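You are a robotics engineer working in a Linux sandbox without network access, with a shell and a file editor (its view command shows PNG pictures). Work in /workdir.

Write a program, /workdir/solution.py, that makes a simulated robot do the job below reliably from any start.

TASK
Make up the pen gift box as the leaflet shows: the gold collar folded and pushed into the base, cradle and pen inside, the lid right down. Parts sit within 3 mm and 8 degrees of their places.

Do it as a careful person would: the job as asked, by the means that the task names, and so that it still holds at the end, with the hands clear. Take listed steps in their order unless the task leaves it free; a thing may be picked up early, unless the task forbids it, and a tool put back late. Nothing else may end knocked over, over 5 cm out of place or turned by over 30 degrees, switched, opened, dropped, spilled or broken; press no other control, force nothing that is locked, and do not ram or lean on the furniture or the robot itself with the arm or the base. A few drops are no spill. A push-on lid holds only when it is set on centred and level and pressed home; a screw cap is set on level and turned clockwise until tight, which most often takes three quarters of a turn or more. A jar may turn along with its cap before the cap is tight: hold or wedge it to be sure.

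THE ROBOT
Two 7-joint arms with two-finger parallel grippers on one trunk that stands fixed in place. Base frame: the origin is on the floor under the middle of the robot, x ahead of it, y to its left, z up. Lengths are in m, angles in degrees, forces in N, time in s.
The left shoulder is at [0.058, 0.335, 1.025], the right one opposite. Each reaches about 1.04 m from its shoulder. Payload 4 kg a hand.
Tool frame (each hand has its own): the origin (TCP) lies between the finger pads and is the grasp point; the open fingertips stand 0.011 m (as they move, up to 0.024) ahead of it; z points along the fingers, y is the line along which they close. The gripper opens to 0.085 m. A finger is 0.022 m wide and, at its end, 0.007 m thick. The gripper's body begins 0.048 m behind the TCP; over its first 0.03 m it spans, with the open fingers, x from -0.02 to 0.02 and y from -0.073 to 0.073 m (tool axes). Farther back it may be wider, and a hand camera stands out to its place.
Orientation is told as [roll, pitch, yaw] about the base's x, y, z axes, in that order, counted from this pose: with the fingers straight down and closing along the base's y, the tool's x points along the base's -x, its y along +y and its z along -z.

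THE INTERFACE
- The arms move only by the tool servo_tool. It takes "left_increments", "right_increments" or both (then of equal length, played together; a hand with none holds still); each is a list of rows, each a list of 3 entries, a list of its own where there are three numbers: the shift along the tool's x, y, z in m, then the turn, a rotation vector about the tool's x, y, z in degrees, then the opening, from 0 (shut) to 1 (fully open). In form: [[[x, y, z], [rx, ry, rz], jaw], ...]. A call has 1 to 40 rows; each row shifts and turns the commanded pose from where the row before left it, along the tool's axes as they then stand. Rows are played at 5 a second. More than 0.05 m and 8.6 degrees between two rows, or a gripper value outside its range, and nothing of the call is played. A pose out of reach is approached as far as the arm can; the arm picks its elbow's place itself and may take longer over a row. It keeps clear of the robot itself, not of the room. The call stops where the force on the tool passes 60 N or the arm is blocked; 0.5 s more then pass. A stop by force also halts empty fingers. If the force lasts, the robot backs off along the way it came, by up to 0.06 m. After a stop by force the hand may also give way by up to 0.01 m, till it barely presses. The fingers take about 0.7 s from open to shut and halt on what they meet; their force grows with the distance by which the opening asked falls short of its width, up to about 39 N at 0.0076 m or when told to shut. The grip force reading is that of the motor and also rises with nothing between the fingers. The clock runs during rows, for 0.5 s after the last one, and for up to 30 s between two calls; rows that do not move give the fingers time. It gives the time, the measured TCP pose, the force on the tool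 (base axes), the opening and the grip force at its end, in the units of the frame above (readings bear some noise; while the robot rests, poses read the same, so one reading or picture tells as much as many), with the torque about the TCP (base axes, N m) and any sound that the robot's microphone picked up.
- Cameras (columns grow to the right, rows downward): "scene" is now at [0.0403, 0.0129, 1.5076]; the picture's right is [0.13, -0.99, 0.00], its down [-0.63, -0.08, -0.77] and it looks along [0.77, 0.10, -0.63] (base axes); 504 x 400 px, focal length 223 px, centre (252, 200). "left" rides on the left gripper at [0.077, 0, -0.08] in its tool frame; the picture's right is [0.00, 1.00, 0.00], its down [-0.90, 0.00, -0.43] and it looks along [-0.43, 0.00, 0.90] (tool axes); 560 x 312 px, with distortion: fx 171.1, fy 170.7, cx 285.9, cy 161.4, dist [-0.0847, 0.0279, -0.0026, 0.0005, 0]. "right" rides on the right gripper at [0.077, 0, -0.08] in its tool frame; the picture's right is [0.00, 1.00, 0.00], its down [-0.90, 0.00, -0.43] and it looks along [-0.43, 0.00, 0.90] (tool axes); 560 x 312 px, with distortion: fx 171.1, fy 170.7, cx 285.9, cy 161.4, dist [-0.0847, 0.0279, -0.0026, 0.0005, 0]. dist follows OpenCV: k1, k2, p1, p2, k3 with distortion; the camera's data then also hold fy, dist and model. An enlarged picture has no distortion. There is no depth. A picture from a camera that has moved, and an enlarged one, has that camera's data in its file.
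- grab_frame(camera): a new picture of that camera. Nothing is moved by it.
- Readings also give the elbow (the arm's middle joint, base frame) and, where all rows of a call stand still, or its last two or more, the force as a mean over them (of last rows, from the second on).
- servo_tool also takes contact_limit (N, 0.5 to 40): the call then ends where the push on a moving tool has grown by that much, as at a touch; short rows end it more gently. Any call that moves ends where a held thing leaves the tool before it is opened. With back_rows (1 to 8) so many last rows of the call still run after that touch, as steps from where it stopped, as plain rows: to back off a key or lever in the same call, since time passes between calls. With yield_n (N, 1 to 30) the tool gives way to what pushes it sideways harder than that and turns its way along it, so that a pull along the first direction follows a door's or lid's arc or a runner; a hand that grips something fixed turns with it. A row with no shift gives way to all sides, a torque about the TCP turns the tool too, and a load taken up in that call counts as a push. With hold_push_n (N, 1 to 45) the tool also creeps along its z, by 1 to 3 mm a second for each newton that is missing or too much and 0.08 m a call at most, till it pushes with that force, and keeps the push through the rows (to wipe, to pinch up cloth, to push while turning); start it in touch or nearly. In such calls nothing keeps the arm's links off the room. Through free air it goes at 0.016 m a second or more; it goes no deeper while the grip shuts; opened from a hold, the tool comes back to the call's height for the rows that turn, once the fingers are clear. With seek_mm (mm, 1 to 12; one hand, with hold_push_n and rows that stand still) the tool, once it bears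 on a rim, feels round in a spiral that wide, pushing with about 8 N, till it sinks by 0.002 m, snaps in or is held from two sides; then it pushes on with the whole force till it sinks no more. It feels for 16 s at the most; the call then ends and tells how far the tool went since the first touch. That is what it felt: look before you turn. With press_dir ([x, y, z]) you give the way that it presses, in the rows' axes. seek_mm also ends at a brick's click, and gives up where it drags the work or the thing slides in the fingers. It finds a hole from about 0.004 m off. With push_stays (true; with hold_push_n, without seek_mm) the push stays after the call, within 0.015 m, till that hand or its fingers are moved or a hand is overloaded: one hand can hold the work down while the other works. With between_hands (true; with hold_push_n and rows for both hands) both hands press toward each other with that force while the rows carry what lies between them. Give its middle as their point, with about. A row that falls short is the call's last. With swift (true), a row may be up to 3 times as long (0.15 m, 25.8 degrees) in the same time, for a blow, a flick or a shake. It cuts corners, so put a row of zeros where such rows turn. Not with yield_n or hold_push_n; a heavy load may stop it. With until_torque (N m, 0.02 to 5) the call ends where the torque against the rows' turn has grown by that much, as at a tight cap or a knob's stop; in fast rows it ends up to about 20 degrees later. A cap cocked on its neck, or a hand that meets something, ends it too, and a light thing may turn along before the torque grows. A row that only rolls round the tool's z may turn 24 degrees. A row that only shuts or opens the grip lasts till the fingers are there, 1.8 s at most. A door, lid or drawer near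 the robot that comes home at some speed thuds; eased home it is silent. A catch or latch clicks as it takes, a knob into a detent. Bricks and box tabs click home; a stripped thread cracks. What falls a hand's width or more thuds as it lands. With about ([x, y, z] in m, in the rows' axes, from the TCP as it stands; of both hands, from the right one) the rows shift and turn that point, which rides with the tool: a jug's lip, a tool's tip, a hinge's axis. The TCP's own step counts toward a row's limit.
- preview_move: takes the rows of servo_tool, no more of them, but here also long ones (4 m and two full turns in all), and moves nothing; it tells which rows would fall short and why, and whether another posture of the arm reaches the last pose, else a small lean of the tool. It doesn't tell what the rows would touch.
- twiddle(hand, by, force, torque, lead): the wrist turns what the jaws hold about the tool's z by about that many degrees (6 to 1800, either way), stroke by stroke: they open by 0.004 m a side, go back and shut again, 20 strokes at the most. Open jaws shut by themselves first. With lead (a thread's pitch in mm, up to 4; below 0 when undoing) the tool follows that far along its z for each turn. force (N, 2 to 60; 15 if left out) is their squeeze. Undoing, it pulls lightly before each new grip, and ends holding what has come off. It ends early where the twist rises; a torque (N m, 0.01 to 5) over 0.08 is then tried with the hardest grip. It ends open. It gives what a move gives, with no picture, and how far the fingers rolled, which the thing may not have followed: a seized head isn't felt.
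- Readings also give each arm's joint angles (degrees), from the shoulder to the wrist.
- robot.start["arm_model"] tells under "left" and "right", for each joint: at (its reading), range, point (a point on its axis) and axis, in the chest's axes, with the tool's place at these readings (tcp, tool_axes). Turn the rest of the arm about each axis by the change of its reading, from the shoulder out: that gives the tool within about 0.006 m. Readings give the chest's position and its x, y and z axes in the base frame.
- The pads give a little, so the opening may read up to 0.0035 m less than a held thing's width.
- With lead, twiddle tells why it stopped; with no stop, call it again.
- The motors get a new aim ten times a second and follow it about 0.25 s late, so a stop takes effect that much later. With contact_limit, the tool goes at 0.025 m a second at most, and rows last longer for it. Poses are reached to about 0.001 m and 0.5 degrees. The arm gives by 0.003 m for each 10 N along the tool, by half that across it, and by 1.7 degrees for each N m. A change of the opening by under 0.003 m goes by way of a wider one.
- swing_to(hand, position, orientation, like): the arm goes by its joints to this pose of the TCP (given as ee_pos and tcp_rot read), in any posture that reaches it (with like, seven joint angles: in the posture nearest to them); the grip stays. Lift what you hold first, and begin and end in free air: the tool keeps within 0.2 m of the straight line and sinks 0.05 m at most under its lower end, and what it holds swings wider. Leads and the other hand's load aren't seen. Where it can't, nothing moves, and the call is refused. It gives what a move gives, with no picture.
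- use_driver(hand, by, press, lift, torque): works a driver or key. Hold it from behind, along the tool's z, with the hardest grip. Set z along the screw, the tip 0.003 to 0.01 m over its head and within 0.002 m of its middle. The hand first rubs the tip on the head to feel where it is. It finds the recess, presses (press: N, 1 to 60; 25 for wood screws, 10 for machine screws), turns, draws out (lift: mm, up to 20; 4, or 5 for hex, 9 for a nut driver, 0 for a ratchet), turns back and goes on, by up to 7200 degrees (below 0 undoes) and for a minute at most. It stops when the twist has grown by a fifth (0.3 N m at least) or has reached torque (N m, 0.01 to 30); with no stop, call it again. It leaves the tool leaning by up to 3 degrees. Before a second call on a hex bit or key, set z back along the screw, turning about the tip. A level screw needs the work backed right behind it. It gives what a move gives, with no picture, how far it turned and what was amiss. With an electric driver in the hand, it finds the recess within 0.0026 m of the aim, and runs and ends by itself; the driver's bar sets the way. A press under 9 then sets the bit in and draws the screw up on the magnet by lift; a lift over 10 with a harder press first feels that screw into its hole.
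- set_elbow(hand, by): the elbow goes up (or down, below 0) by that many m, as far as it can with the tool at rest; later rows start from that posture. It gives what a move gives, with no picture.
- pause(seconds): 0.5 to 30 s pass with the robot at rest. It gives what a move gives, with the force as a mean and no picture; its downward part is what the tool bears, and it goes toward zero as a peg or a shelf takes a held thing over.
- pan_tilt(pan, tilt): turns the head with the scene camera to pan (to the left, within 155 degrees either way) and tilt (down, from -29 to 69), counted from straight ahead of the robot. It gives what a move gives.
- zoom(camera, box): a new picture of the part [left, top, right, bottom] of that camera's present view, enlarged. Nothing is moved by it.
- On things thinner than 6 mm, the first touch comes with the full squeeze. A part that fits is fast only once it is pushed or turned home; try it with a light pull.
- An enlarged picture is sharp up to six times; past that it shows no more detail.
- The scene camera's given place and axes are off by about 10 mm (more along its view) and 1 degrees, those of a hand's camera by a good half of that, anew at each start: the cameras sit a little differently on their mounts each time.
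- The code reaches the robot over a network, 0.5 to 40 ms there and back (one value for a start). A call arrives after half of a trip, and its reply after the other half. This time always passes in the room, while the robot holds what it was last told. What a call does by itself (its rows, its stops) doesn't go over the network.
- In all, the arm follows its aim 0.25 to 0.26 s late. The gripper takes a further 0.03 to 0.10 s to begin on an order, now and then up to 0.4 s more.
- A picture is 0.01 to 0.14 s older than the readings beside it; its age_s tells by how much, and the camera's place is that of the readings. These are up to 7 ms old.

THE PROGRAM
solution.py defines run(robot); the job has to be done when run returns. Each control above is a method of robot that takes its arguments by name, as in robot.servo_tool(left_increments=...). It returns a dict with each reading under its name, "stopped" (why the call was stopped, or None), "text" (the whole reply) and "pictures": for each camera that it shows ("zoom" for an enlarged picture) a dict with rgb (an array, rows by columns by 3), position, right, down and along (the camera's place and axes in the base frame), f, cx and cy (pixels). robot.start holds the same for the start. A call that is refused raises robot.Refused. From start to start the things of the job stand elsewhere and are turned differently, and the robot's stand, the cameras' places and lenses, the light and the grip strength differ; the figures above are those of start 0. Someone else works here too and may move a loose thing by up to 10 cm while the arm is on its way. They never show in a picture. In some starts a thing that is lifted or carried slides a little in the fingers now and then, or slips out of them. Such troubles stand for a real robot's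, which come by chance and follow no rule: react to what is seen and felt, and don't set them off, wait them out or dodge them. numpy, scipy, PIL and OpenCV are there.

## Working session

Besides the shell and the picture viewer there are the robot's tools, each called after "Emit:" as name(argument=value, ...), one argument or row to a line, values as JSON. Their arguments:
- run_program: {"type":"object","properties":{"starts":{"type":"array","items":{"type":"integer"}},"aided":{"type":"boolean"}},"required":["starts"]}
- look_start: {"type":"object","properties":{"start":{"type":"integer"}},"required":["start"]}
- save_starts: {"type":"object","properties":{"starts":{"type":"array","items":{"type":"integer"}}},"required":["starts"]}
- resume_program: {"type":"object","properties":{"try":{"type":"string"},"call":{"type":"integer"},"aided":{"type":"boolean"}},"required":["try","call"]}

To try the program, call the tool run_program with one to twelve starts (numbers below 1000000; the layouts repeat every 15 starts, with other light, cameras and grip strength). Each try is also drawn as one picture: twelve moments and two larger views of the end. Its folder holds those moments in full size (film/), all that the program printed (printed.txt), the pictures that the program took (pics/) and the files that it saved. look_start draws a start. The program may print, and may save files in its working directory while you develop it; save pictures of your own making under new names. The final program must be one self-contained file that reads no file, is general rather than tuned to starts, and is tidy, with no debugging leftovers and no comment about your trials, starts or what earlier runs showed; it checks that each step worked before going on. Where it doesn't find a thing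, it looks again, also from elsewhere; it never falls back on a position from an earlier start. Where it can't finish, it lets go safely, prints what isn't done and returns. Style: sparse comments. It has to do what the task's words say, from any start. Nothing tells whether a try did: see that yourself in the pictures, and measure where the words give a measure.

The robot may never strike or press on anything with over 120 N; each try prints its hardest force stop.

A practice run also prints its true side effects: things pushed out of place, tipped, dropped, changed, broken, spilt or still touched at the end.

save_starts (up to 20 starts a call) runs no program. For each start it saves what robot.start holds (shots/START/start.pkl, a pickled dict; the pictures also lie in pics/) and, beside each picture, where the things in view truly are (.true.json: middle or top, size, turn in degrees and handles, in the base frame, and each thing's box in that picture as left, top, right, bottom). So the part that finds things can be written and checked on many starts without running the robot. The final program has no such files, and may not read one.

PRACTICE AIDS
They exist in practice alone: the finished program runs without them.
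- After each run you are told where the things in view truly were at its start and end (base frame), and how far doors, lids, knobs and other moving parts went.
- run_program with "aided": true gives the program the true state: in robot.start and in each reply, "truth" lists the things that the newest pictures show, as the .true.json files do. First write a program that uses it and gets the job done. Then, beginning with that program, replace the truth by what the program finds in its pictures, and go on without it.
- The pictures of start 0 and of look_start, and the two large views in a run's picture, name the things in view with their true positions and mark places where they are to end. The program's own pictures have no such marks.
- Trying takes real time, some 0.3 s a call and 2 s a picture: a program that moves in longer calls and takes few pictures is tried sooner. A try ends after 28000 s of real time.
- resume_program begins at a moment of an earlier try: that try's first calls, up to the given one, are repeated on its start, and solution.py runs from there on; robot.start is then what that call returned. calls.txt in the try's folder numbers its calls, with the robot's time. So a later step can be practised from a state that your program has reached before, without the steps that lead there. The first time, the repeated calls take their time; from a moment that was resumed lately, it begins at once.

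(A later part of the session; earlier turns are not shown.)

```bash
cd /workdir; ls runs | tail -30; wc -l dev/src/*; cat runs/027_start7/log.txt | head -200
```

```text
020_start1
021_start0
021_start1
021_start2
021_start3
022_start1
022_start2
023_start1
023_start2
023_start3
023_start4
023_start5
023_start6
024_start1
025_start1
025_start3
025_start5
026_start1
026_start3
026_start5
026_start6
027_start0
027_start10
027_start11
027_start12
027_start13
027_start14
027_start7
027_start8
027_start9
   69 dev/src/10_geom.py
  227 dev/src/20_arm.py
  189 dev/src/30_shapes.py
  243 dev/src/40_vision.py
  399 dev/src/50_bench.py
  506 dev/src/60_job.py
   75 dev/src/90_debug.py
 1708 total
[0 0s] ===== measuring the table
[39 65s] #1 collar calibration left [637.1 -63.9 752.1] tilt [ 0. -0.] [0. 0. 0. 0.] m [0.98 0.99 0.99 0.98 0.99 0.99 0.98 1.   0.99 0.99] err [ 0.1  0.1 -0.1] yaw 0.3 walls {'r': 0, 'l': 0, 'f': 0, 'b': 0}
[39 65s] aim 1.0 [  1.92   3.05 -14.47   0.26   0.59  -0.12]
[39 65s] table 0.7401 [ 2.54  2.16  1.55 -0.37 -0.23  0.03] [ 2.65 -7.   -6.77 -0.19  0.12 -0.19]
[39 65s] DONE measuring the table base[0.783, 0.039, 0.752] y-86.0 t0 collar[0.637, -0.064, 0.753] y-80.0 t0 cradle[0.756, 0.229, 0.751] y-119.0 t0 pen[0.594, -0.321, 0.749] y-17.0 t126 lid[0.843, -0.19, 0.75] y-99.0 t0
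[39 65s] ===== collar
[41 67s] #2 base  scene [779.5  35.2 740.1] tilt [0. 0.]  m [0.91] err [-3.5 -3.8  0.1] yaw 0.8
[41 67s] #3 collar  scene [638.2 -63.6 750.6] tilt [0.1 0.4] [ 0.9 -0.9  0.  -0.1] m [1.] err [ 1.2  0.4 -1.7] yaw 0.2 walls {'r': 0, 'l': 0, 'f': 0, 'b': 0}
[41 67s] #4 cradle  scene [753.2 225.2 740.1] tilt [-0.  0.]  m [0.82] err [-2.8 -3.8  0.1] yaw -0.2
[41 67s] #5 pen  scene [ 597.7 -321.   740.2] tilt [-0.1  0. ] [-0.] m [0.97] err [ 3.7 -0.  -2.8] yaw -0.9
[41 67s] #6 lid  scene [ 838.1 -190.   740.1] tilt [0. 0.]  m [0.84] err [-4.9 -0.   0.1] yaw 0.6
[41 67s] #7 rest  scene [ 634.1 -318.2  740.1] tilt [-0.  0.]  m [0.86] err [0.1 1.8 0.1] yaw -0.3
[41 67s] #8 rest  scene [999.3 396.1 740.1] tilt [0. 0.]  m [0.6] err [365.3 716.1   0.1] yaw -8.3
[41 67s] spot base [592.   165.   740.11] 90.0 score 0.02
[44 77s] #9 base  left [782.2  39.  740.1] tilt [0. 0.]  m [0.97] err [-0.8  0.   0.1] yaw 0.1
[45 77s] #10 cradle  left [753.2 225.2 740.1] tilt [0. 0.]  m 0 err [-2.8 -3.8  0.1] yaw -0.2
[48 80s] #11 base  left [782.4  38.8 740.1] tilt [0. 0.]  m [0.97 0.98] err [-0.6 -0.2  0.1] yaw 0.1
[48 80s] grip base 3.0849 gap 0.072 tilt 42.0 at [ 8.56  0.   26.33] None
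[53 87s] grasp left base width 0.0581 force 38.9 [ 0.1 -0.4  2. ] [-0.84 -1.44  2.06]
[56 89s] #12 base held left [781.9  38.8 799.8] tilt [ 0.  -0.4]  m [0.99] err [-0.2 -0.2 -0.2] yaw -0.4 t0
[57 92s] SLIDE pen box base [-5.4  0.2 17.2] -> [-8.6  0.4 21.4] tilt 1 z 0.81 w 0.0581 prepare>shift>put_down>travel
[59 93s] #13 base held left [591.7 163.2 799.6] tilt [1.5 0.1]  m [0.98] err [-1.2 -0.1  2.6] yaw 0.5 t1
[68 105s] #14 base  left [593.3 165.  740.2] tilt [0. 0.]  m [1.] err [ 0.3 -0.   0.2] yaw -0.3
[71 109s] #15 base  left [593.3 165.1 740.1] tilt [-0.  0.]  m [1. 1.] err [0.3 0.1 0.1] yaw -0.3
[72 109s] aim 0.9487 [ -0.04   1.84 -14.75   0.09  -0.26   0.31]
[77 118s] #16 collar  left [637.4 -64.3 752. ] tilt [0.1 0.2] [ 0.5 -0.3  0.4 -0.1] m [0.99] err [ 0.4 -0.3 -0.2] yaw 0.2 walls {'r': 0, 'l': 0, 'f': 0, 'b': 0}
[80 120s] #17 collar  left [637.4 -64.3 751.9] tilt [-0.1  0.4] [ 1.  -0.8  0.8 -0.1] m [0.99 1.  ] err [ 0.4 -0.3 -0.4] yaw 0.3 walls {'r': 0, 'l': 0, 'f': 0, 'b': 0}
[85 129s] grasp left collar width 0.0471 force 37.5 [-0.2 -0.5 -0.4] [ 0.03 -0.11 -0.24]
[86 131s] STOP stopped in row 5 (left hand): the held thing left the tool; the commanded pose is now the measured one collar_step>fold_collar>take_blank>move
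[86 131s] SETBACK stopped in row 5 (left hand): the held thing left the tool; the commanded pose is now the measured one at work:1616 > collar_step:1503 > fold_collar:1459 > take_blank:1324 > move:191 > play:290
[90 138s] ===== collar
[92 139s] #18 collar  scene [635.2 -59.7 751.6] tilt [-0.   0.1] [ 0.2 -0.3  0.   0. ] m [0.96] err [-1.8  3.3 -0.7] yaw -0.1 walls {'r': 0, 'l': -1, 'f': 0, 'b': 0}
[92 139s] stands 1.0 [0.14 4.2  0.  ] -0.6418
[95 144s] #19 base  left [593.4 165.  740.1] tilt [0. 0.]  m [0.99] err [0.4 0.  0.1] yaw -0.3
[98 147s] #20 base  left [593.3 165.  740. ] tilt [-0.  0.]  m [1.   0.99] err [ 0.3 -0.   0. ] yaw -0.3
[99 147s] aim 1.0 [ 1.8   0.37 -3.75  0.05  0.21 -0.08]
[102 152s] #21 collar  left [636.8 -63.5 752. ] tilt [0. 0.] [ 0.  -0.   0.2  0. ] m [1.] err [-0.2 -0.5 -0.2] yaw 0.2 walls {'r': 0, 'l': -1, 'f': 0, 'b': 0}
[105 154s] #22 collar  left [637.1 -63.6 752. ] tilt [-0.1  0.7] [ 2.1 -1.5 -0.1  0. ] m [0.99 0.99] err [ 0.1 -0.6 -0.2] yaw 0.5 walls {'r': 0, 'l': -1, 'f': 0, 'b': 0}
[110 161s] grasp left collar width 0.0475 force 38.0 [0.2 0.3 0.4] [ 0.61  1.39 -0.33]
[115 168s] #23 collar held left [598.4   1.1 879.2] tilt [ 3.1 -0. ] [ 1.5 -0.2 -2.5  0. ] m [1.] err [-0.6 -1.  -0.1] yaw -0.2 walls {'r': 0, 'l': -4, 'f': 0, 'b': 0} t3
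[119 172s] #24 collar held left [600.7   0.4 883.6] tilt [ 0.1 -0.1] [ 1.9  1.  -2.2  0. ] m [1.] err [-0.3 -0.6 -0.6] yaw -0.2 walls {'r': 0, 'l': -4, 'f': 0, 'b': 0} t0
[126 180s] pinch right 0.0017 [-0.3  0.   0.5] [-0.6  0.1 -0.2]
[131 189s] #25 collar held left [600.2  -0.3 884.4] tilt [0.  0.2] [53.9  1.4 -2.6  0. ] m [1.] err [-0.8 -1.3  0.1] yaw -0.2 walls {'r': -1, 'l': -4, 'f': 53, 'b': 0} t0
[135 196s] pinch right 0.0015 [ 0.1  0.3 -0.5] [0.7 0.2 0.2]
[140 205s] #26 collar held left [600.4  -0.6 885.5] tilt [-0.1 -0. ] [54.4 54.8 -2.8  0. ] m [1.] err [-0.6 -1.6  0.2] yaw -0.2 walls {'r': -1, 'l': -4, 'f': 53, 'b': 53} t0
[144 212s] pinch right 0.0018 [0.5 0.7 0.3] [-1.1 -0.4  0.4]
[148 215s] #27 collar held left [600.8  -0.8 879. ] tilt [-4.4  0.2] [52.  53.6 -0.9  3.5] m [1.] err [-0.2 -0.7 -0.2] yaw -0.1 walls {'r': -4, 'l': -1, 'f': 53, 'b': 53} t5
[156 230s] pinch left 0.0018 [0.1 0.  1.3] [-0.2 -0.5 -1. ]
[159 242s] swept [-0.4 -0.3 -0.2] [-0.8  0.2  0.2]
[163 246s] stands 1.0 [0.27 0.56 0.  ] -0.3114
[165 246s] #28 collar held right [594.2 167.3 790.5] tilt [ 0.1 -0. ] [52.3 52.6 60.4 59. ] m [0.84 0.99] err [0.2 0.3 0.2] yaw -0.3 walls {'r': 60, 'l': 60, 'f': 53, 'b': 53} t0
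[168 249s] stands 1.0 [0.1  0.51 0.  ] -0.4106
[170 249s] #29 collar held right [593.8 165.1 770.4] tilt [ 0.1 -0.2] [51.8 52.8 59.9 59.2] m [0.91 0.89] err [-0.2  0.1  1.2] yaw -0.3 walls {'r': 61, 'l': 60, 'f': 53, 'b': 53} t0
[178 266s] #30 collar held left [593.1 164.8 761.3] tilt [ 0. -0.] [51.6 52.2 52.7 53.9] m [0.98] err [ 0.1 -0.2  0.1] yaw -0.3 walls {'r': 56, 'l': 55, 'f': 53, 'b': 53} t0
[178 266s] on rim 0.0003 0.0429 base[0.593, 0.165, 0.752] y-90.0 t0 collar[0.593, 0.165, 0.762] y-90.0 t0
[194 281s] pressed -0.0002 [-1.7  0.7  7. ] 0.0771 [-0.13  0.42 -0.22] base[0.594, 0.164, 0.752] y-90.0 t0
[199 286s] #31 box  left [594.  164.1 740.2] tilt [ 0. -0.] [87.7 87.9 88.2 88.3  0. ] m [0.92] err [-0.   0.1  0.2] yaw -0.4
[202 290s] #32 box  left [594.3 164.  740.1] tilt [ 0. -0.] [87.2 88.3 88.1 88.4  0. ] m [0.93 0.97] err [ 0.3 -0.   0.1] yaw -0.4
[203 290s] aim 0.9902 [ 0.1   0.13  1.83  0.02 -0.05 -0.15]
[203 290s] DONE collar base[0.594, 0.164, 0.752] y-90.0 t0 collar[0.595, 0.164, 0.744] y-90.0 t0 cradle[0.756, 0.229, 0.751] y-119.0 t0 pen[0.594, -0.321, 0.749] y-17.0 t126 lid[0.843, -0.19, 0.75] y-99.0 t0
[203 290s] ===== cradle
[208 298s] #33 pen  scene [ 597.8 -327.   740.2] tilt [0.1 0. ] [0.] m [0.95] err [ 3.8 -6.  -2.8] yaw -1.0
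[208 298s] stands 0.9524 [-0.53  0.33  0.  ] 0.2048
[211 304s] #34 cradle  left [755.2 229.1 740. ] tilt [-0.  0.]  m [0.97] err [-0.8  0.1  0. ] yaw -0.6
[214 306s] #35 cradle  left [755.4 229.1 740. ] tilt [-0.  0.]  m [0.97 0.95] err [-0.6  0.1  0. ] yaw -0.5
[214 306s] grip cradle 1.8048 gap 0.032 tilt 15.0 at [-4.53  0.   33.57] None
[219 314s] grasp left cradle width 0.0179 force 40.1 [-0.3 -0.6  2.5] [-0.59 -0.66  1.02]
[220 316s] STOP stopped in row 3 (left hand): the held thing left the tool; the commanded pose is now the measured one pack>fetch>take>move
[220 316s] SETBACK stopped in row 3 (left hand): the held thing left the tool; the commanded pose is now the measured one at work:1616 > <lambda>:1607 > pack:1519 > fetch:1234 > take:1037 > move:191 > play:290
[224 323s] ===== cradle
[226 324s] #36 cradle  scene [753.8 225.5 740.1] tilt [-0.  0.]  m [0.91] err [-2.2 -2.5  0.1] yaw 0.3
[226 324s] stands 0.9524 [-0.55  0.12  0.  ] 0.1429
[229 329s] #37 cradle  left [755.7 228.6 740.1] tilt [-0.  0.]  m [0.98] err [-0.3  0.6  0.1] yaw 0.3
[232 331s] #38 cradle  left [755.8 228.6 740.1] tilt [-0.  0.]  m [0.98 0.94] err [-0.2  0.6  0.1] yaw 0.3
[232 331s] grip cradle 1.804 gap 0.032 tilt 15.0 at [-4.53  0.   33.57] None
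[238 340s] grasp left cradle width 0.0181 force 40.8 [ 0.1  0.4 -0.3] [ 0.03 -0.25 -0.22]
[241 342s] #39 cradle held left [757.4 230.5 801.4] tilt [-0.8  0.1]  m [0.95] err [0.5 0.7 0.4] yaw 0.3 t0
[242 347s] SLIDE velvet pen cradle [-1.4 -0.1 22.8] -> [-2.6  0.3 25.6] tilt 2 z 0.809 w 0.0181 pack>insert_cradle>hover>travel
[244 348s] stands 0.9911 [0.14 0.12 0.  ] -0.1387
[245 348s] #40 cradle held left [594.  163.9 800.9] tilt [ 1. -0.]  m [0.97 0.96] err [ 0.  -0.9  1.9] yaw -0.2 t2
[248 351s] stands 0.9912 [0.12 0.07 0.  ] -0.1219
[249 351s] #41 cradle held left [593.3 164.2 789.8] tilt [-0.3  0. ]  m [0.76 0.94] err [-0.7 -0.8  1.8] yaw -0.2 t1
[258 363s] cradle down [ 0.86 -0.38  1.61] [-1.4  0.7 10.7]
[264 372s] #42 box  left [591.8 160.9 740.2] tilt [0. 0.] [87.2 88.3 87.9 88.3  0. ] m [0.96] err [-0.2 -0.1  0.2] yaw 0.3
[267 376s] #43 box  left [591.7 161.  740.1] tilt [0. 0.] [87.6 88.1 87.9 88.3  0.1] m [0.95 0.98] err [-0.3  0.   0.1] yaw 0.3
[267 376s] #44 cradle packed left [591.5 161.2 744.5] tilt [ 0.5 -0. ]  m [0.91 0.93] err [-0.5  0.1  0.5] yaw 0.4
[268 376s] aim 0.9932 [ 0.1   3.83 -0.3   0.24  0.   -0.06]
[268 376s] DONE cradle base[0.592, 0.161, 0.752] y-91.0 t0 collar[0.592, 0.161, 0.744] y-91.0 t0 cradle[0.592, 0.161, 0.755] y89.0 t0 pen[0.594, -0.321, 0.749] y-17.0 t126 lid[0.843, -0.19, 0.75] y-99.0 t0
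[268 376s] ===== pen
[273 385s] stands 0.9383 [-0.45 -0.38  0.  ] -0.1096
[276 388s] #45 pen  right [ 593.8 -320.3  740.5] tilt [-0.6  0. ] [0.3] m [0.96] err [-0.3  0.7 -2.5] yaw 1.3
[277 388s] #46 rest  right [ 633.4 -320.2  740.1] tilt [0. 0.]  m [0.9] err [-0.6 -0.2  0.1] yaw 0.4
[280 391s] #47 pen  right [ 594.  -320.9  742.4] tilt [-4.2 -0. ] [0.2] m [0.96 0.89] err [-0.4  0.2 -0.6] yaw 0.2
[280 391s] grip pen 1.4293 gap 0.026 tilt 16.2092 at [ 3.66 -0.   24.85] None
[284 396s] grasp right pen width 0.0116 force 41.1 [ 0.4 -0.3  2.5] [ 0.8   0.63 -0.52]
[287 398s] #48 pen held right [ 594.3 -319.1  802.8] tilt [-4.2  0. ] [-0.] m [0.96] err [-0.2  0.  -0.2] yaw 0.3
[290 403s] stands 0.9895 [-0.02  0.03  0.  ] -0.0751
[291 403s] #49 pen held right [593.1 161.1 802.1] tilt [-0.7 -0.1] [0.2] m [0.93 0.99] err [ 0.1 -1.   0.1] yaw -0.0
[294 406s] stands 0.9897 [-0.05  0.04  0.  ] -0.0205
[295 406s] #50 pen held right [593.5 160.6 790.5] tilt [ 0.3 -0.1] [0.3] m [0.89 0.94] err [ 0.5 -0.4 -0.5] yaw -0.0
[300 411s] pen down [0.29 0.34 5.97] [-0.4 -1.9  2.8]
[301 413s] MOVED lacquer pen [0.592, 0.162, 0.773] 89.0 -> [0.591, 0.162, 0.767] 88.0 tilt 118 hand 0.02 pack>insert_pen>let_go>move
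[302 415s] STOP stopped in row 1 (right hand): the held thing left the tool; the commanded pose is now the measured one pack>insert_pen>let_go>move
[304 417s] MOVED velvet pen cradle [0.592, 0.162, 0.755] 88.0 -> [0.591, 0.16, 0.815] 88.0 tilt 0 hand 0.09 pack>insert_pen>let_go>move
[304 417s] MOVED lacquer pen [0.592, 0.162, 0.767] 88.0 -> [0.591, 0.16, 0.826] 88.0 tilt 119 hand 0.08 pack>insert_pen>let_go>move
[305 419s] MOVED velvet pen cradle [0.591, 0.16, 0.815] 88.0 -> [0.584, 0.159, 0.783] 82.0 tilt 44 hand 0.07 measure_box>measure>look_from>travel
[305 419s] MOVED lacquer pen [0.591, 0.16, 0.826] 88.0 -> [0.44, 0.249, 0.007] 67.0 tilt 163 hand 0.07 measure_box>measure>look_from>travel
[305 419s] NOTE heard thud measure_box>measure>look_from>travel
[307 420s] #51 box  right [591.1 161.2 740.2] tilt [0. 0.] [87.2 87.7 87.9 88.3  0.1] m [0.74] err [ 0.1 -0.8  0.2] yaw -0.0
[310 424s] #52 box  right [591.2 161.2 740.3] tilt [ 0. -0.] [87.1 87.6 87.9 88.3  0.2] m [0.74 0.81] err [ 0.2 -0.8  0.3] yaw -0.1
[310 424s] #53 cradle packed right [591.2 162.4 744.8] tilt [0. 0.]  m [0.18 0.03] err [  7.2   3.4 -27.2] yaw 5.8
[310 424s] #54 pen packed right [591.2 161.2 760.8] tilt [ 0. -0.] [0.] m 0 err [151.2 -87.8 760.8] yaw 20.9
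[311 424s] aim 0.7643 [ 0.51  4.9   0.21  0.29 -0.03  0.02]
[311 424s] SETBACK the pen is not in its place at work:1616 > <lambda>:1608 > pack:1523 > check_packed:1514
[313 432s] ===== pen
[315 433s] stands 0.6709 [-0.64 -0.07  0.  ] 0.1777
[335 462s] #55 pen  left [1038.   140.1  740.1] tilt [-0. -0.] [0.] m [0.02] err [ 598.  -108.9  740.1] yaw -67.0
[335 462s] #56 pen  left [1027.3  107.4  739.9] tilt [0.2 0. ] [-0.1] m [0.33] err [ 587.3 -141.6  739.9] yaw 3.6
[339 471s] SETBACK the pen is nowhere to be seen at work:1616 > <lambda>:1608 > pack:1519 > fetch:1230 > approach:1012 > find:880
[340 474s] ===== pen
[342 475s] stands 0.6625 [-0.64 -0.1   0.  ] -0.0852
[362 503s] #57 pen  left [1025.4  103.8  740. ] tilt [0.2 0. ] [-0.1] m [0.33] err [ 585.4 -145.2  740. ] yaw 3.6
[366 512s] SETBACK the pen is nowhere to be seen at work:1616 > <lambda>:1608 > pack:1519 > fetch:1230 > approach:1012 > find:880
[367 515s] ===== pen
[369 516s] stands 0.6494 [-0.84 -0.45  0.  ] -0.5264
[389 545s] #58 pen  left [1025.6  106.9  740. ] tilt [0.2 0. ] [-0.1] m [0.3] err [ 585.6 -142.1  740. ] yaw 3.8
[394 555s] SETBACK the pen is nowhere to be seen at work:1616 > <lambda>:1608 > pack:1519 > fetch:1230 > approach:1012 > find:880
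[395 558s] ===== pen
[397 559s] stands 0.6538 [-0.7 -0.3  0. ] -0.1013
[417 588s] #59 pen  left [1015.2   78.5  739.8] tilt [-0.3  0. ] [-0.1] m [0.38] err [ 575.2 -170.4  739.8] yaw 5.8
[421 597s] SETBACK the pen is nowhere to be seen at work:1616 > <lambda>:1608 > pack:1519 > fetch:1230 > approach:1012 > find:880
[422 600s] end cpu 43.9732
```

```bash
cd /workdir; cat dev/src/10_geom.py dev/src/20_arm.py dev/src/30_shapes.py
```

```text
"""Makes up the pen gift box: collar folded into the base, cradle and pen inside, lid on."""
from collections import namedtuple
from contextlib import suppress
from itertools import product

import cv2
import numpy as np
from scipy.spatial import ConvexHull
from scipy.spatial.transform import Rotation

X, Y, Z = np.eye(3)
OPEN = 0.085
CAMERA_AT = np.array([0.077, 0.0, -0.08])
CAMERA_AXES = np.array([[0.0, 1.0, 0.0], [-0.902, 0.0, -0.431], [-0.431, 0.0, 0.902]]).T


class Setback(Exception):
    """A step did not work out; the table has to be looked at again."""


def unit(v):
    return np.asarray(v, float) / np.linalg.norm(v)


def cos(degrees):
    return np.cos(np.radians(degrees))


def sin(degrees):
    return np.sin(np.radians(degrees))


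def wrap(degrees, period=360):
    return (degrees + period / 2) % period - period / 2


def heading(degrees):
    return np.array([cos(degrees), sin(degrees), 0.0])


def bearing(v):
    return np.degrees(np.arctan2(v[1], v[0]))


def spin(degrees):
    """Rotation matrix of a rotation vector in degrees."""
    return cv2.Rodrigues(np.radians(np.asarray(degrees, float)))[0]


def turn_of(R):
    return Rotation.from_matrix(R).as_rotvec(degrees=True)


def frame(z, x):
    z = unit(z)
    x = unit(x - z * (z @ x))
    return np.c_[x, np.cross(z, x), z]


def downward(azimuth, tilt=0.0):
    """Tool pointing down, camera toward the azimuth, fingers leaning that way by the tilt."""
    return frame(heading(azimuth) * sin(tilt) - Z * cos(tilt), heading(azimuth))


def fingertip(gap):
    """How far the fingertips stand ahead of the TCP at an opening."""
    return np.interp(gap, [0, 0.02, 0.04, 0.058, 0.072, OPEN], [0.0237, 0.0235, 0.022, 0.0188, 0.015, 0.011])


class Chain:
    """Kinematics of one arm, with the last joint unlimited."""

    def __init__(self, model, chest):
        self.zero = np.radians(model['at'])
        self.low, self.high = np.radians(model['range']).T
        self.low[6], self.high[6] = -np.inf, np.inf
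        self.points = np.array(model['point']) + chest
        self.axes = np.array([unit(a) for a in model['axis']])
        self.tcp, self.tool = np.array(model['tcp']) + chest, np.array(model['tool_axes']).T

    def forward(self, q):
        R, t, points, axes = np.eye(3), np.zeros(3), [], []
        turns = Rotation.from_rotvec(self.axes * (q - self.zero)[:, None]).as_matrix()
        for point, axis, turn in zip(self.points, self.axes, turns):
            points.append(R @ point + t)
            axes.append(R @ axis)
            t, R = t + R @ (point - turn @ point), R @ turn
        return R @ self.tcp + t, R @ self.tool, np.array(points), np.array(axes)

    def inverse(self, p, R, q):
        for _ in range(25):
            at, tool, points, axes = self.forward(q)
            error = np.r_[p - at, 0.3 * np.radians(turn_of(R @ tool.T))]
            if np.linalg.norm(error) < 0.002:
                break
            J = np.r_[np.cross(axes, at - points).T, 0.3 * axes.T]
            for _ in range(2):
                step = J.T @ np.linalg.solve(J @ J.T + 1e-4 * np.eye(6), error)
                J[:, (q + step > self.high) | (q + step < self.low)] = 0
            q = np.clip(q + step * 0.3 / max(0.3, np.abs(step).max()), self.low, self.high)
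        return q


class Arm:
    """One arm. p, R and gap are its commanded position, axes and opening; load is what it holds, in the tool frame."""
    WRIST, REACH, FOLDED = 0.3095, 0.722, 0.27

    def __init__(self, rig, name):
        self.rig, self.name = rig, name
        self.side = 1 if name == 'left' else -1
        self.chain = Chain(rig.now['arm_model'][name], np.array(rig.now['chest position']))
        self.shoulder = self.chain.points[1]
        self.gap, self.load, self.origin = OPEN, None, None
        self.sync()

    def read(self, key):
        return np.array(self.rig.now[f'{self.name}_{key}'], float)

    @property
    def pos(self):
        return self.read('ee_pos')

    @property
    def axes(self):
        return Rotation.from_euler('xyz', self.read('tcp_rot'), degrees=True).as_matrix() @ np.diag([-1.0, 1.0, -1.0])

    @property
    def width(self):
        return float(self.read('width'))

    @property
    def force(self):
        return self.read('ft_force')

    @property
    def carried(self):
        return self.load.carried_by(self.pos, self.axes)

    @property
    def gripping(self):
        return self.width > self.gap + (0.0006 if self.gap == 0 else 0.002)

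    @property
    def astray(self):
        return np.linalg.norm(self.pos - self.p) > 0.01 or np.linalg.norm(turn_of(self.axes @ self.R.T)) > 5

    def carry(self, thing):
        self.load = thing.seen_from(self.pos, self.axes)

    def sync(self):
        self.p, self.R = self.pos, self.axes

    def body(self, whole):
        """Convex parts of the gripper, or of the whole arm, where they now are."""
        p, R = self.pos, self.axes
        parts = [p + points @ R.T for points in gripper_shape(self.width)]
        if whole:
            joints = [self.shoulder, self.read('elbow'), p - self.WRIST * R[:, 2], p - 0.13 * R[:, 2]]
            ball = np.array([0.064 * unit(way) for way in product((-1, 0, 1), repeat=3) if any(way)])
            parts += [np.r_[a + ball, b + ball] for a, b in zip(joints, joints[1:])]
            parts.append(p + block((0.02, 0.105), 0.05, (-0.125, -0.068)) @ R.T)
        return parts

    def spare_reach(self, p, R):
        span = np.linalg.norm(p - self.WRIST * R[:, 2] - self.shoulder)
        return min(self.REACH - span, span - self.FOLDED)

    def within_reach(self, p, R):
        """The position moved level, toward or away from the shoulder, until the arm reaches it."""
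        outward = p - self.WRIST * R[:, 2] - self.shoulder
        level = np.hypot(*outward[:2])
        least, most = (np.sqrt(max(span ** 2 - outward[2] ** 2, 0.01)) for span in (self.FOLDED, self.REACH))
        return p + unit(outward * [1, 1, 0]) * (np.clip(level, least, most) - level)

    def rows(self, poses):
        rows, (p, R) = [], (self.p, self.R)
        for p1, R1, gap in poses:
            rows.append([(R.T @ (p1 - p)).tolist(), turn_of(R.T @ R1).tolist(), float(np.clip(gap / OPEN, 0, 1))])
            p, R = p1, R1
        return rows

    def line(self, p=None, R=None, gap=None, step=0.04, rows=1):
        """Poses along a straight move from the commanded pose."""
        shift = np.zeros(3) if p is None else p - self.p
        turn = np.zeros(3) if R is None else turn_of(R @ self.R.T)
        widen = 0.0 if gap is None else gap - self.gap
        n = int(np.ceil(max(rows, np.linalg.norm(shift) / step - 1e-6, np.linalg.norm(turn) / 8)))
        return [(self.p + shift * t, spin(turn * t) @ self.R, self.gap + widen * t) for t in np.arange(1, n + 1) / n]

    def move(self, p=None, R=None, gap=None, step=0.04, rows=1):
        self.rig.play({self: self.line(p, R, gap, step, rows)})

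    def lower(self, p, force, beyond=0.0):
        """Goes down to p and a way beyond, pushing with the force at most; gives how far over p it ends."""
        free, end = self.force[2], p - Z * beyond
        if self.rig.play({self: self.line(end, step=0.003 if force < 5 else 0.002)}, contact_limit=force):
            while self.p[2] > end[2] + 1e-6 and self.force[2] - free < (force if self.pos[2] > p[2] + 0.0015 else min(force, 5)):
                self.move(np.r_[p[:2], max(end[2], self.p[2] - 0.002)])
        return self.pos[2] - p[2]

    def settle(self, tolerance=0.0006, tries=3):
        """Makes up for the arm's own error at the commanded pose."""
        p, R = self.p, self.R
        for _ in range(tries):
            if np.linalg.norm(self.pos - p) < tolerance and np.linalg.norm(turn_of(self.axes @ R.T)) < 0.35:
                break
            self.sync()
            self.move(p, R, rows=2)

    def sweep(self, p, R):
        """Poses to p, R that turn about the vertical the way round that the wrist allows."""
        x, y, z, w = Rotation.from_matrix(R @ self.R.T).as_quat()
        yaw = wrap(2 * np.degrees(np.arctan2(z, w)))
        lean = turn_of(spin(-yaw * Z) @ R @ self.R.T)

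        def pose(t, yaw):
            axes = spin(yaw * t * Z) @ spin(lean * t) @ self.R
            return self.within_reach(self.p + (p - self.p) * t, axes), axes, self.gap

        def wrist_strain(yaw):
            q, worst = np.radians(self.read('joint angles')), 0.0
            for t in np.linspace(0, 1, 3 + int(abs(yaw) / 30))[1:]:
                q = self.chain.inverse(*pose(t, yaw)[:2], q)
                worst = max(worst, abs(np.degrees(q[6])))
            return worst

        if wrist_strain(yaw) > 172:
            yaw = min(yaw, yaw - np.copysign(360, yaw), key=wrist_strain)
        n = int(max(np.linalg.norm(p - self.p) / 0.035, np.hypot(yaw, np.linalg.norm(lean)) / 8)) + 1
        return [pose(t, yaw) for t in np.arange(1, n + 1) / n]

    def travel(self, p, R, gap=None):
        self.gap = self.gap if gap is None else gap
        poses = self.sweep(p, R)
        self.rig.play({self: poses + poses[-1:]})

    def raise_elbow(self, height):
        if self.read('elbow')[2] < height - 0.02:
            self.rig.call('set_elbow', hand=self.name, by=float(height - self.read('elbow')[2]))

    def unwind(self, posture):
        """Brings the joints back toward a posture that leaves them room, with the tool where it is."""
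        if np.abs(self.read('joint angles') - posture).max() > 20:
            with suppress(Setback):
                self.rig.call('swing_to', hand=self.name, position=self.pos.tolist(), orientation=self.read('tcp_rot').tolist(), like=posture)
            self.sync()


class Rig:
    """The robot with its latest readings."""

    def __init__(self, robot):
        self.robot, self.now, self.still = robot, dict(robot.start), True
        self.left, self.right = self.arms = Arm(self, 'left'), Arm(self, 'right')

    def call(self, tool, **arguments):
        try:
            reply = getattr(self.robot, tool)(**arguments)
        except self.robot.Refused as refusal:
            raise Setback(f'{tool} was refused: {refusal}')
        self.now.update(reply)
        self.still = tool in ('pause', 'zoom', 'grab_frame')
        return reply

    def rest(self):
        if not self.still:
            self.call('pause', seconds=0.5)

    def other(self, arm):
        return self.right if arm is self.left else self.left

    def play(self, ways, **options):
        """Plays equally long lists of poses, one for each arm. True if an asked-for touch ended it."""
        repeats = 0
        while all(ways.values()):
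            rows = {f'{arm.name}_increments': arm.rows(way[:40]) for arm, way in ways.items()}
            reply = self.call('servo_tool', **rows, **options)
            for arm, way in ways.items():
                arm.p, arm.R, arm.gap = way[:40][-1]
            why = reply['stopped'] or next((key for key in reply if 'out of reach' in key and any(arm.astray for arm in ways)), None)
            if not why:
                ways = {arm: way[40:] for arm, way in ways.items()}
                continue
            for arm in ways:
                arm.sync()
            if 'as much as was asked' in why:
                return True
            repeats += 1
            if 'left the tool' not in why or any(arm.load for arm in ways) or repeats > 2:
                raise Setback(why)
            arm, way = next(iter(ways.items()))
            near = int(np.argmin([np.linalg.norm(p - arm.p) + 0.003 * np.linalg.norm(turn_of(R @ arm.R.T)) for p, R, _ in way]))
            ways = {arm: way[near:] for arm, way in ways.items()}
        return False


# Shapes are lists of convex parts (colour, corner points): x along the length, z up from the underside.
LENGTH, WIDTH, BASE_HEIGHT, LID_HEIGHT, BOARD = 0.172, 0.058, 0.024, 0.020, 0.0025
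CARD, FLAP, HINGE_X, HINGE_Y, BLOCK_HEIGHT = 0.0015, 0.033, 0.0822, 0.0252, 0.012
CRADLE_LENGTH, CRADLE_WIDTH, CRADLE_HEIGHT, RIDGE = 0.161, 0.047, 0.022, 0.018
PEN_LENGTH, PEN_WIDTH = 0.138, 0.012
FLOOR = 0.003
RIM = FLOOR + CARD / 2 + FLAP
SEATS = {'collar': BASE_HEIGHT, 'cradle': FLOOR + CARD, 'pen': 0.0205, 'lid': BASE_HEIGHT}
FLAP_WAYS = [Y, -Y, X, -X]


def block(x, y, z):
    """Corners of a block; each size is a range, or one length centred on zero."""
    return np.array(list(product(*[s if isinstance(s, tuple) else (-s / 2, s / 2) for s in (x, y, z)])))


def flap_frame(k, bend):
    """Middle of a flap's crease, and its axes: outward over the flap, along the crease, its inner face."""
    out = FLAP_WAYS[k]
    axes = frame(Z * cos(bend) - out * sin(bend), out * cos(bend) + Z * sin(bend))
    return out * (HINGE_Y if k < 2 else HINGE_X) + Z * CARD / 2, axes


def collar_shape(bends):
    parts = [('card', block(2 * HINGE_X, 2 * HINGE_Y, (0, CARD)))]
    for k, bend in enumerate(bends):
        half, cut = (HINGE_X if k < 2 else HINGE_Y) - 0.0012, 0.003
        corners = [(0, half), (FLAP - cut, half), (FLAP, half - cut)]
        points = np.array([[a, b * s, c * CARD / 2] for a, b in corners for s in (1, -1) for c in (1, -1)])
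        crease, axes = flap_frame(k, bend)
        parts.append(('card', crease + points @ axes.T))
    return parts


def base_shape(_):
    parts = [('green', block(LENGTH, WIDTH, (0, BOARD)))]
    for s in (1, -1):
        parts.append(('green', block(LENGTH, (s * (WIDTH / 2 - BOARD), s * WIDTH / 2), (0, BASE_HEIGHT))))
        parts.append(('green', block((s * (LENGTH / 2 - BOARD), s * LENGTH / 2), WIDTH, (0, BASE_HEIGHT))))
    return parts


def box_shape(form):
    """The base with the collar in it; the form holds the four bends and how far the collar stands proud."""
    return base_shape(()) + [(colour, points + Z * (FLOOR + form[4])) for colour, points in collar_shape(form[:4])]


def closed_shape(form):
    """The box with its lid on; the form holds how far the lid stands proud."""
    return [('lid', block(LENGTH, WIDTH, (0, BASE_HEIGHT + LID_HEIGHT + form[0])))]


def lid_shape(_):
    return [('lid', block(LENGTH, WIDTH, (0, LID_HEIGHT)))]


def cradle_shape(_):
    ends = [('black', block((s * 0.071, s * 0.076), RIDGE, (0, CRADLE_HEIGHT))) for s in (1, -1)]
    return [('black', block(CRADLE_LENGTH, CRADLE_WIDTH, (0, 0.002))), ('black', block(0.152, RIDGE, (0, 0.019)))] + ends


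def pen_shape(form):
    """The form holds how much thicker the pen looks, which depends on what lies behind it."""
    rings = np.array([(PEN_LENGTH / 2, 0.003), (0.063, 0.0046), (0.055, 0.0053), (0.04, 0.0058)]) + [0, form[0]]
    return [('pen', np.array([[s * x, r * cos(a), PEN_WIDTH / 2 + r * sin(a)]
                              for x, r in rings for s in (1, -1) for a in range(0, 360, 30)]))]


def rest_shape(_):
    posts = [('wood', block((s * 0.032, s * 0.042), 0.028, (0, 0.01))) for s in (1, -1)]
    return [('wood', block(0.09, 0.04, (0, 0.004)))] + posts


def support_shape(_):
    return [('wood', block(0.14, 0.04, (0, BLOCK_HEIGHT)))]


def gripper_shape(gap):
    """The gripper in its tool frame, a little oversized."""
    inner, tip = gap / 2 - 0.001, fingertip(gap) + 0.0015
    parts = [block(0.07, 0.09, (-0.085, -0.068)), block(0.04, 0.05, (-0.07, -0.047))]
    for s in (1, -1):
        parts.append(block(0.025, (s * inner, s * (inner + 0.0095)), (tip - 0.042, tip)))
        parts.append(block(0.02, (s * inner, s * (inner + 0.016)), (tip - 0.044, tip - 0.006)))
        parts.append(np.r_[block(0.032, (s * inner, s * (inner + 0.017)), (tip - 0.05, tip - 0.039)),
                           block(0.032, (s * inner, s * (inner + 0.033)), (tip - 0.056, tip - 0.046)),
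                           block(0.042, (s * 0.008, s * (0.068 + gap / 12)), (-0.085, -0.075))])
    return parts


def finger_points(gap):
    """Points on the fingers, in the tool frame, that may meet things beside the one they grip."""
    profile = [(0.011, 0, 0), (0.011, 0.007, 0), (0.008, 0.014, 0.006), (0.008, 0.014, 0.022), (0.015, 0.017, 0.041), (0.015, 0.031, 0.048)]
    return np.array([[x * a, s * (gap / 2 + y), fingertip(gap) - back] for x, y, back in profile for a in (-1, 0, 1) for s in (1, -1)])


# grip: the width between the fingers; low: the fingertips' height over the underside; play: that of the form.
Kind = namedtuple('Kind', 'shape colours length width height grip low form play', defaults=(0, 0, (), ()))
KINDS = {
    'collar': Kind(collar_shape, ['gold'], 0.18, 0.11, CARD, 0.047, 0, [0] * 4, [3] * 4),
    'base': Kind(base_shape, ['green'], LENGTH, WIDTH, BASE_HEIGHT, WIDTH, 0.005),
    'box': Kind(box_shape, ['green', 'gold', 'black', 'red'], LENGTH, WIDTH, RIM, WIDTH, 0.005, [88.3] * 4 + [0], [0.7] * 4 + [0.0003]),
    'closed': Kind(closed_shape, ['lid', 'gold'], LENGTH, WIDTH, BASE_HEIGHT + LID_HEIGHT, WIDTH, 0.005, [0], [0.004]),
    'lid': Kind(lid_shape, ['lid'], LENGTH, WIDTH, LID_HEIGHT, WIDTH, 0.004),
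    'cradle': Kind(cradle_shape, ['black'], CRADLE_LENGTH, CRADLE_WIDTH, CRADLE_HEIGHT, RIDGE, 0.008),
    'pen': Kind(pen_shape, ['red'], PEN_LENGTH, PEN_WIDTH, PEN_WIDTH, PEN_WIDTH, -0.0005, [0], [0.0005]),
    'rest': Kind(rest_shape, ['wood'], 0.09, 0.04, 0.008),
    'support': Kind(support_shape, ['wood'], 0.14, 0.04, BLOCK_HEIGHT),
}


class Thing:
    """A kind of thing at a pose. form holds the shape's own figures, such as the collar's bends."""

    def __init__(self, name, p, R, form=None):
        self.name, self.kind, self.p, self.R = name, KINDS[name], np.array(p, float), R
        self.form = np.array(self.kind.form if form is None else form, float)

    @property
    def yaw(self):
        return bearing(self.R[:, 0])

    @property
    def lean(self):
        return np.degrees(np.arccos(min(self.R[2, 2], 1.0)))

    def at(self, local):
        return self.p + np.asarray(local, float) @ self.R.T

    def parts(self):
        return [(colour, self.at(points)) for colour, points in self.kind.shape(self.form)]

    def points(self):
        return np.vstack([points for _, points in self.parts()])

    def spread(self, share=1.0):
        """Points all over the underside, or over a middle share of its length."""
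        return self.at([[x * self.kind.length / 2, y * self.kind.width / 2, 0] for x in np.linspace(-share, share, 11) for y in (-1, 0, 1)])

    def placed(self, p, R):
        return Thing(self.name, p, R, self.form)

    def nudged(self, by):
        """Shifted and turned along its own axes, and with its form changed by any further figures."""
        by = np.r_[by, np.zeros(6 + len(self.form))]
        return Thing(self.name, self.at(by[:3]), self.R @ spin(by[3:6]), self.form + by[6:6 + len(self.form)])

    def flap(self, k, bend=None):
        crease, axes = flap_frame(k, self.form[k] if bend is None else bend)
        return self.at(crease), self.R @ axes

    def facing(self, way):
        """The same thing, described with its x axis toward the way."""
        if self.R[:, 0] @ way >= 0:
            return self
        form = np.r_[self.form[[1, 0, 3, 2]], self.form[4:]] if len(self.form) > 3 else self.form
        return Thing(self.name, self.p, self.R @ spin(180 * Z), form)

    def seen_from(self, p, R):
        return self.placed(R.T @ (self.p - p), R.T @ self.R)

    def carried_by(self, p, R):
        return self.placed(p + R @ self.p, R @ self.R)

    def squeezed(self, p, R):
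        """The thing in the tool frame once the fingers at p, R have centred and squared it."""
        load, pads = self.seen_from(p, R), Z * (fingertip(self.kind.grip) - 0.008)
        y = Y * np.sign(load.R[1, 1])
        x = unit(load.R[:, 0] * [1, 0, 1])
        axes = np.c_[x, y, np.cross(x, y)]
        return self.placed(pads - axes @ ((pads - load.p) @ load.R * [1, 0, 1]), axes)

    def hand_for(self, goal):
        """The tool pose that brings this thing, given in the tool frame, to the goal."""
        R = goal.R @ self.R.T
        return goal.p - R @ self.p, R

    def covers(self, point, margin=0.0):
        return all(np.abs((point - self.p) @ self.R)[:2] < np.array([self.kind.length, self.kind.width]) / 2 + margin)

    def clearance(self, points):
        """How far the nearest of the points stays beside or over the thing."""
        local = (points - self.p) @ self.R
        solids = [corners for _, corners in self.kind.shape(self.form)]
        if self.name in ('base', 'box'):
            solids = [np.vstack(solids)]
        return min(np.c_[local - corners.max(0), (corners.min(0) - local)[:, :2]].max(1).min() for corners in solids)
```

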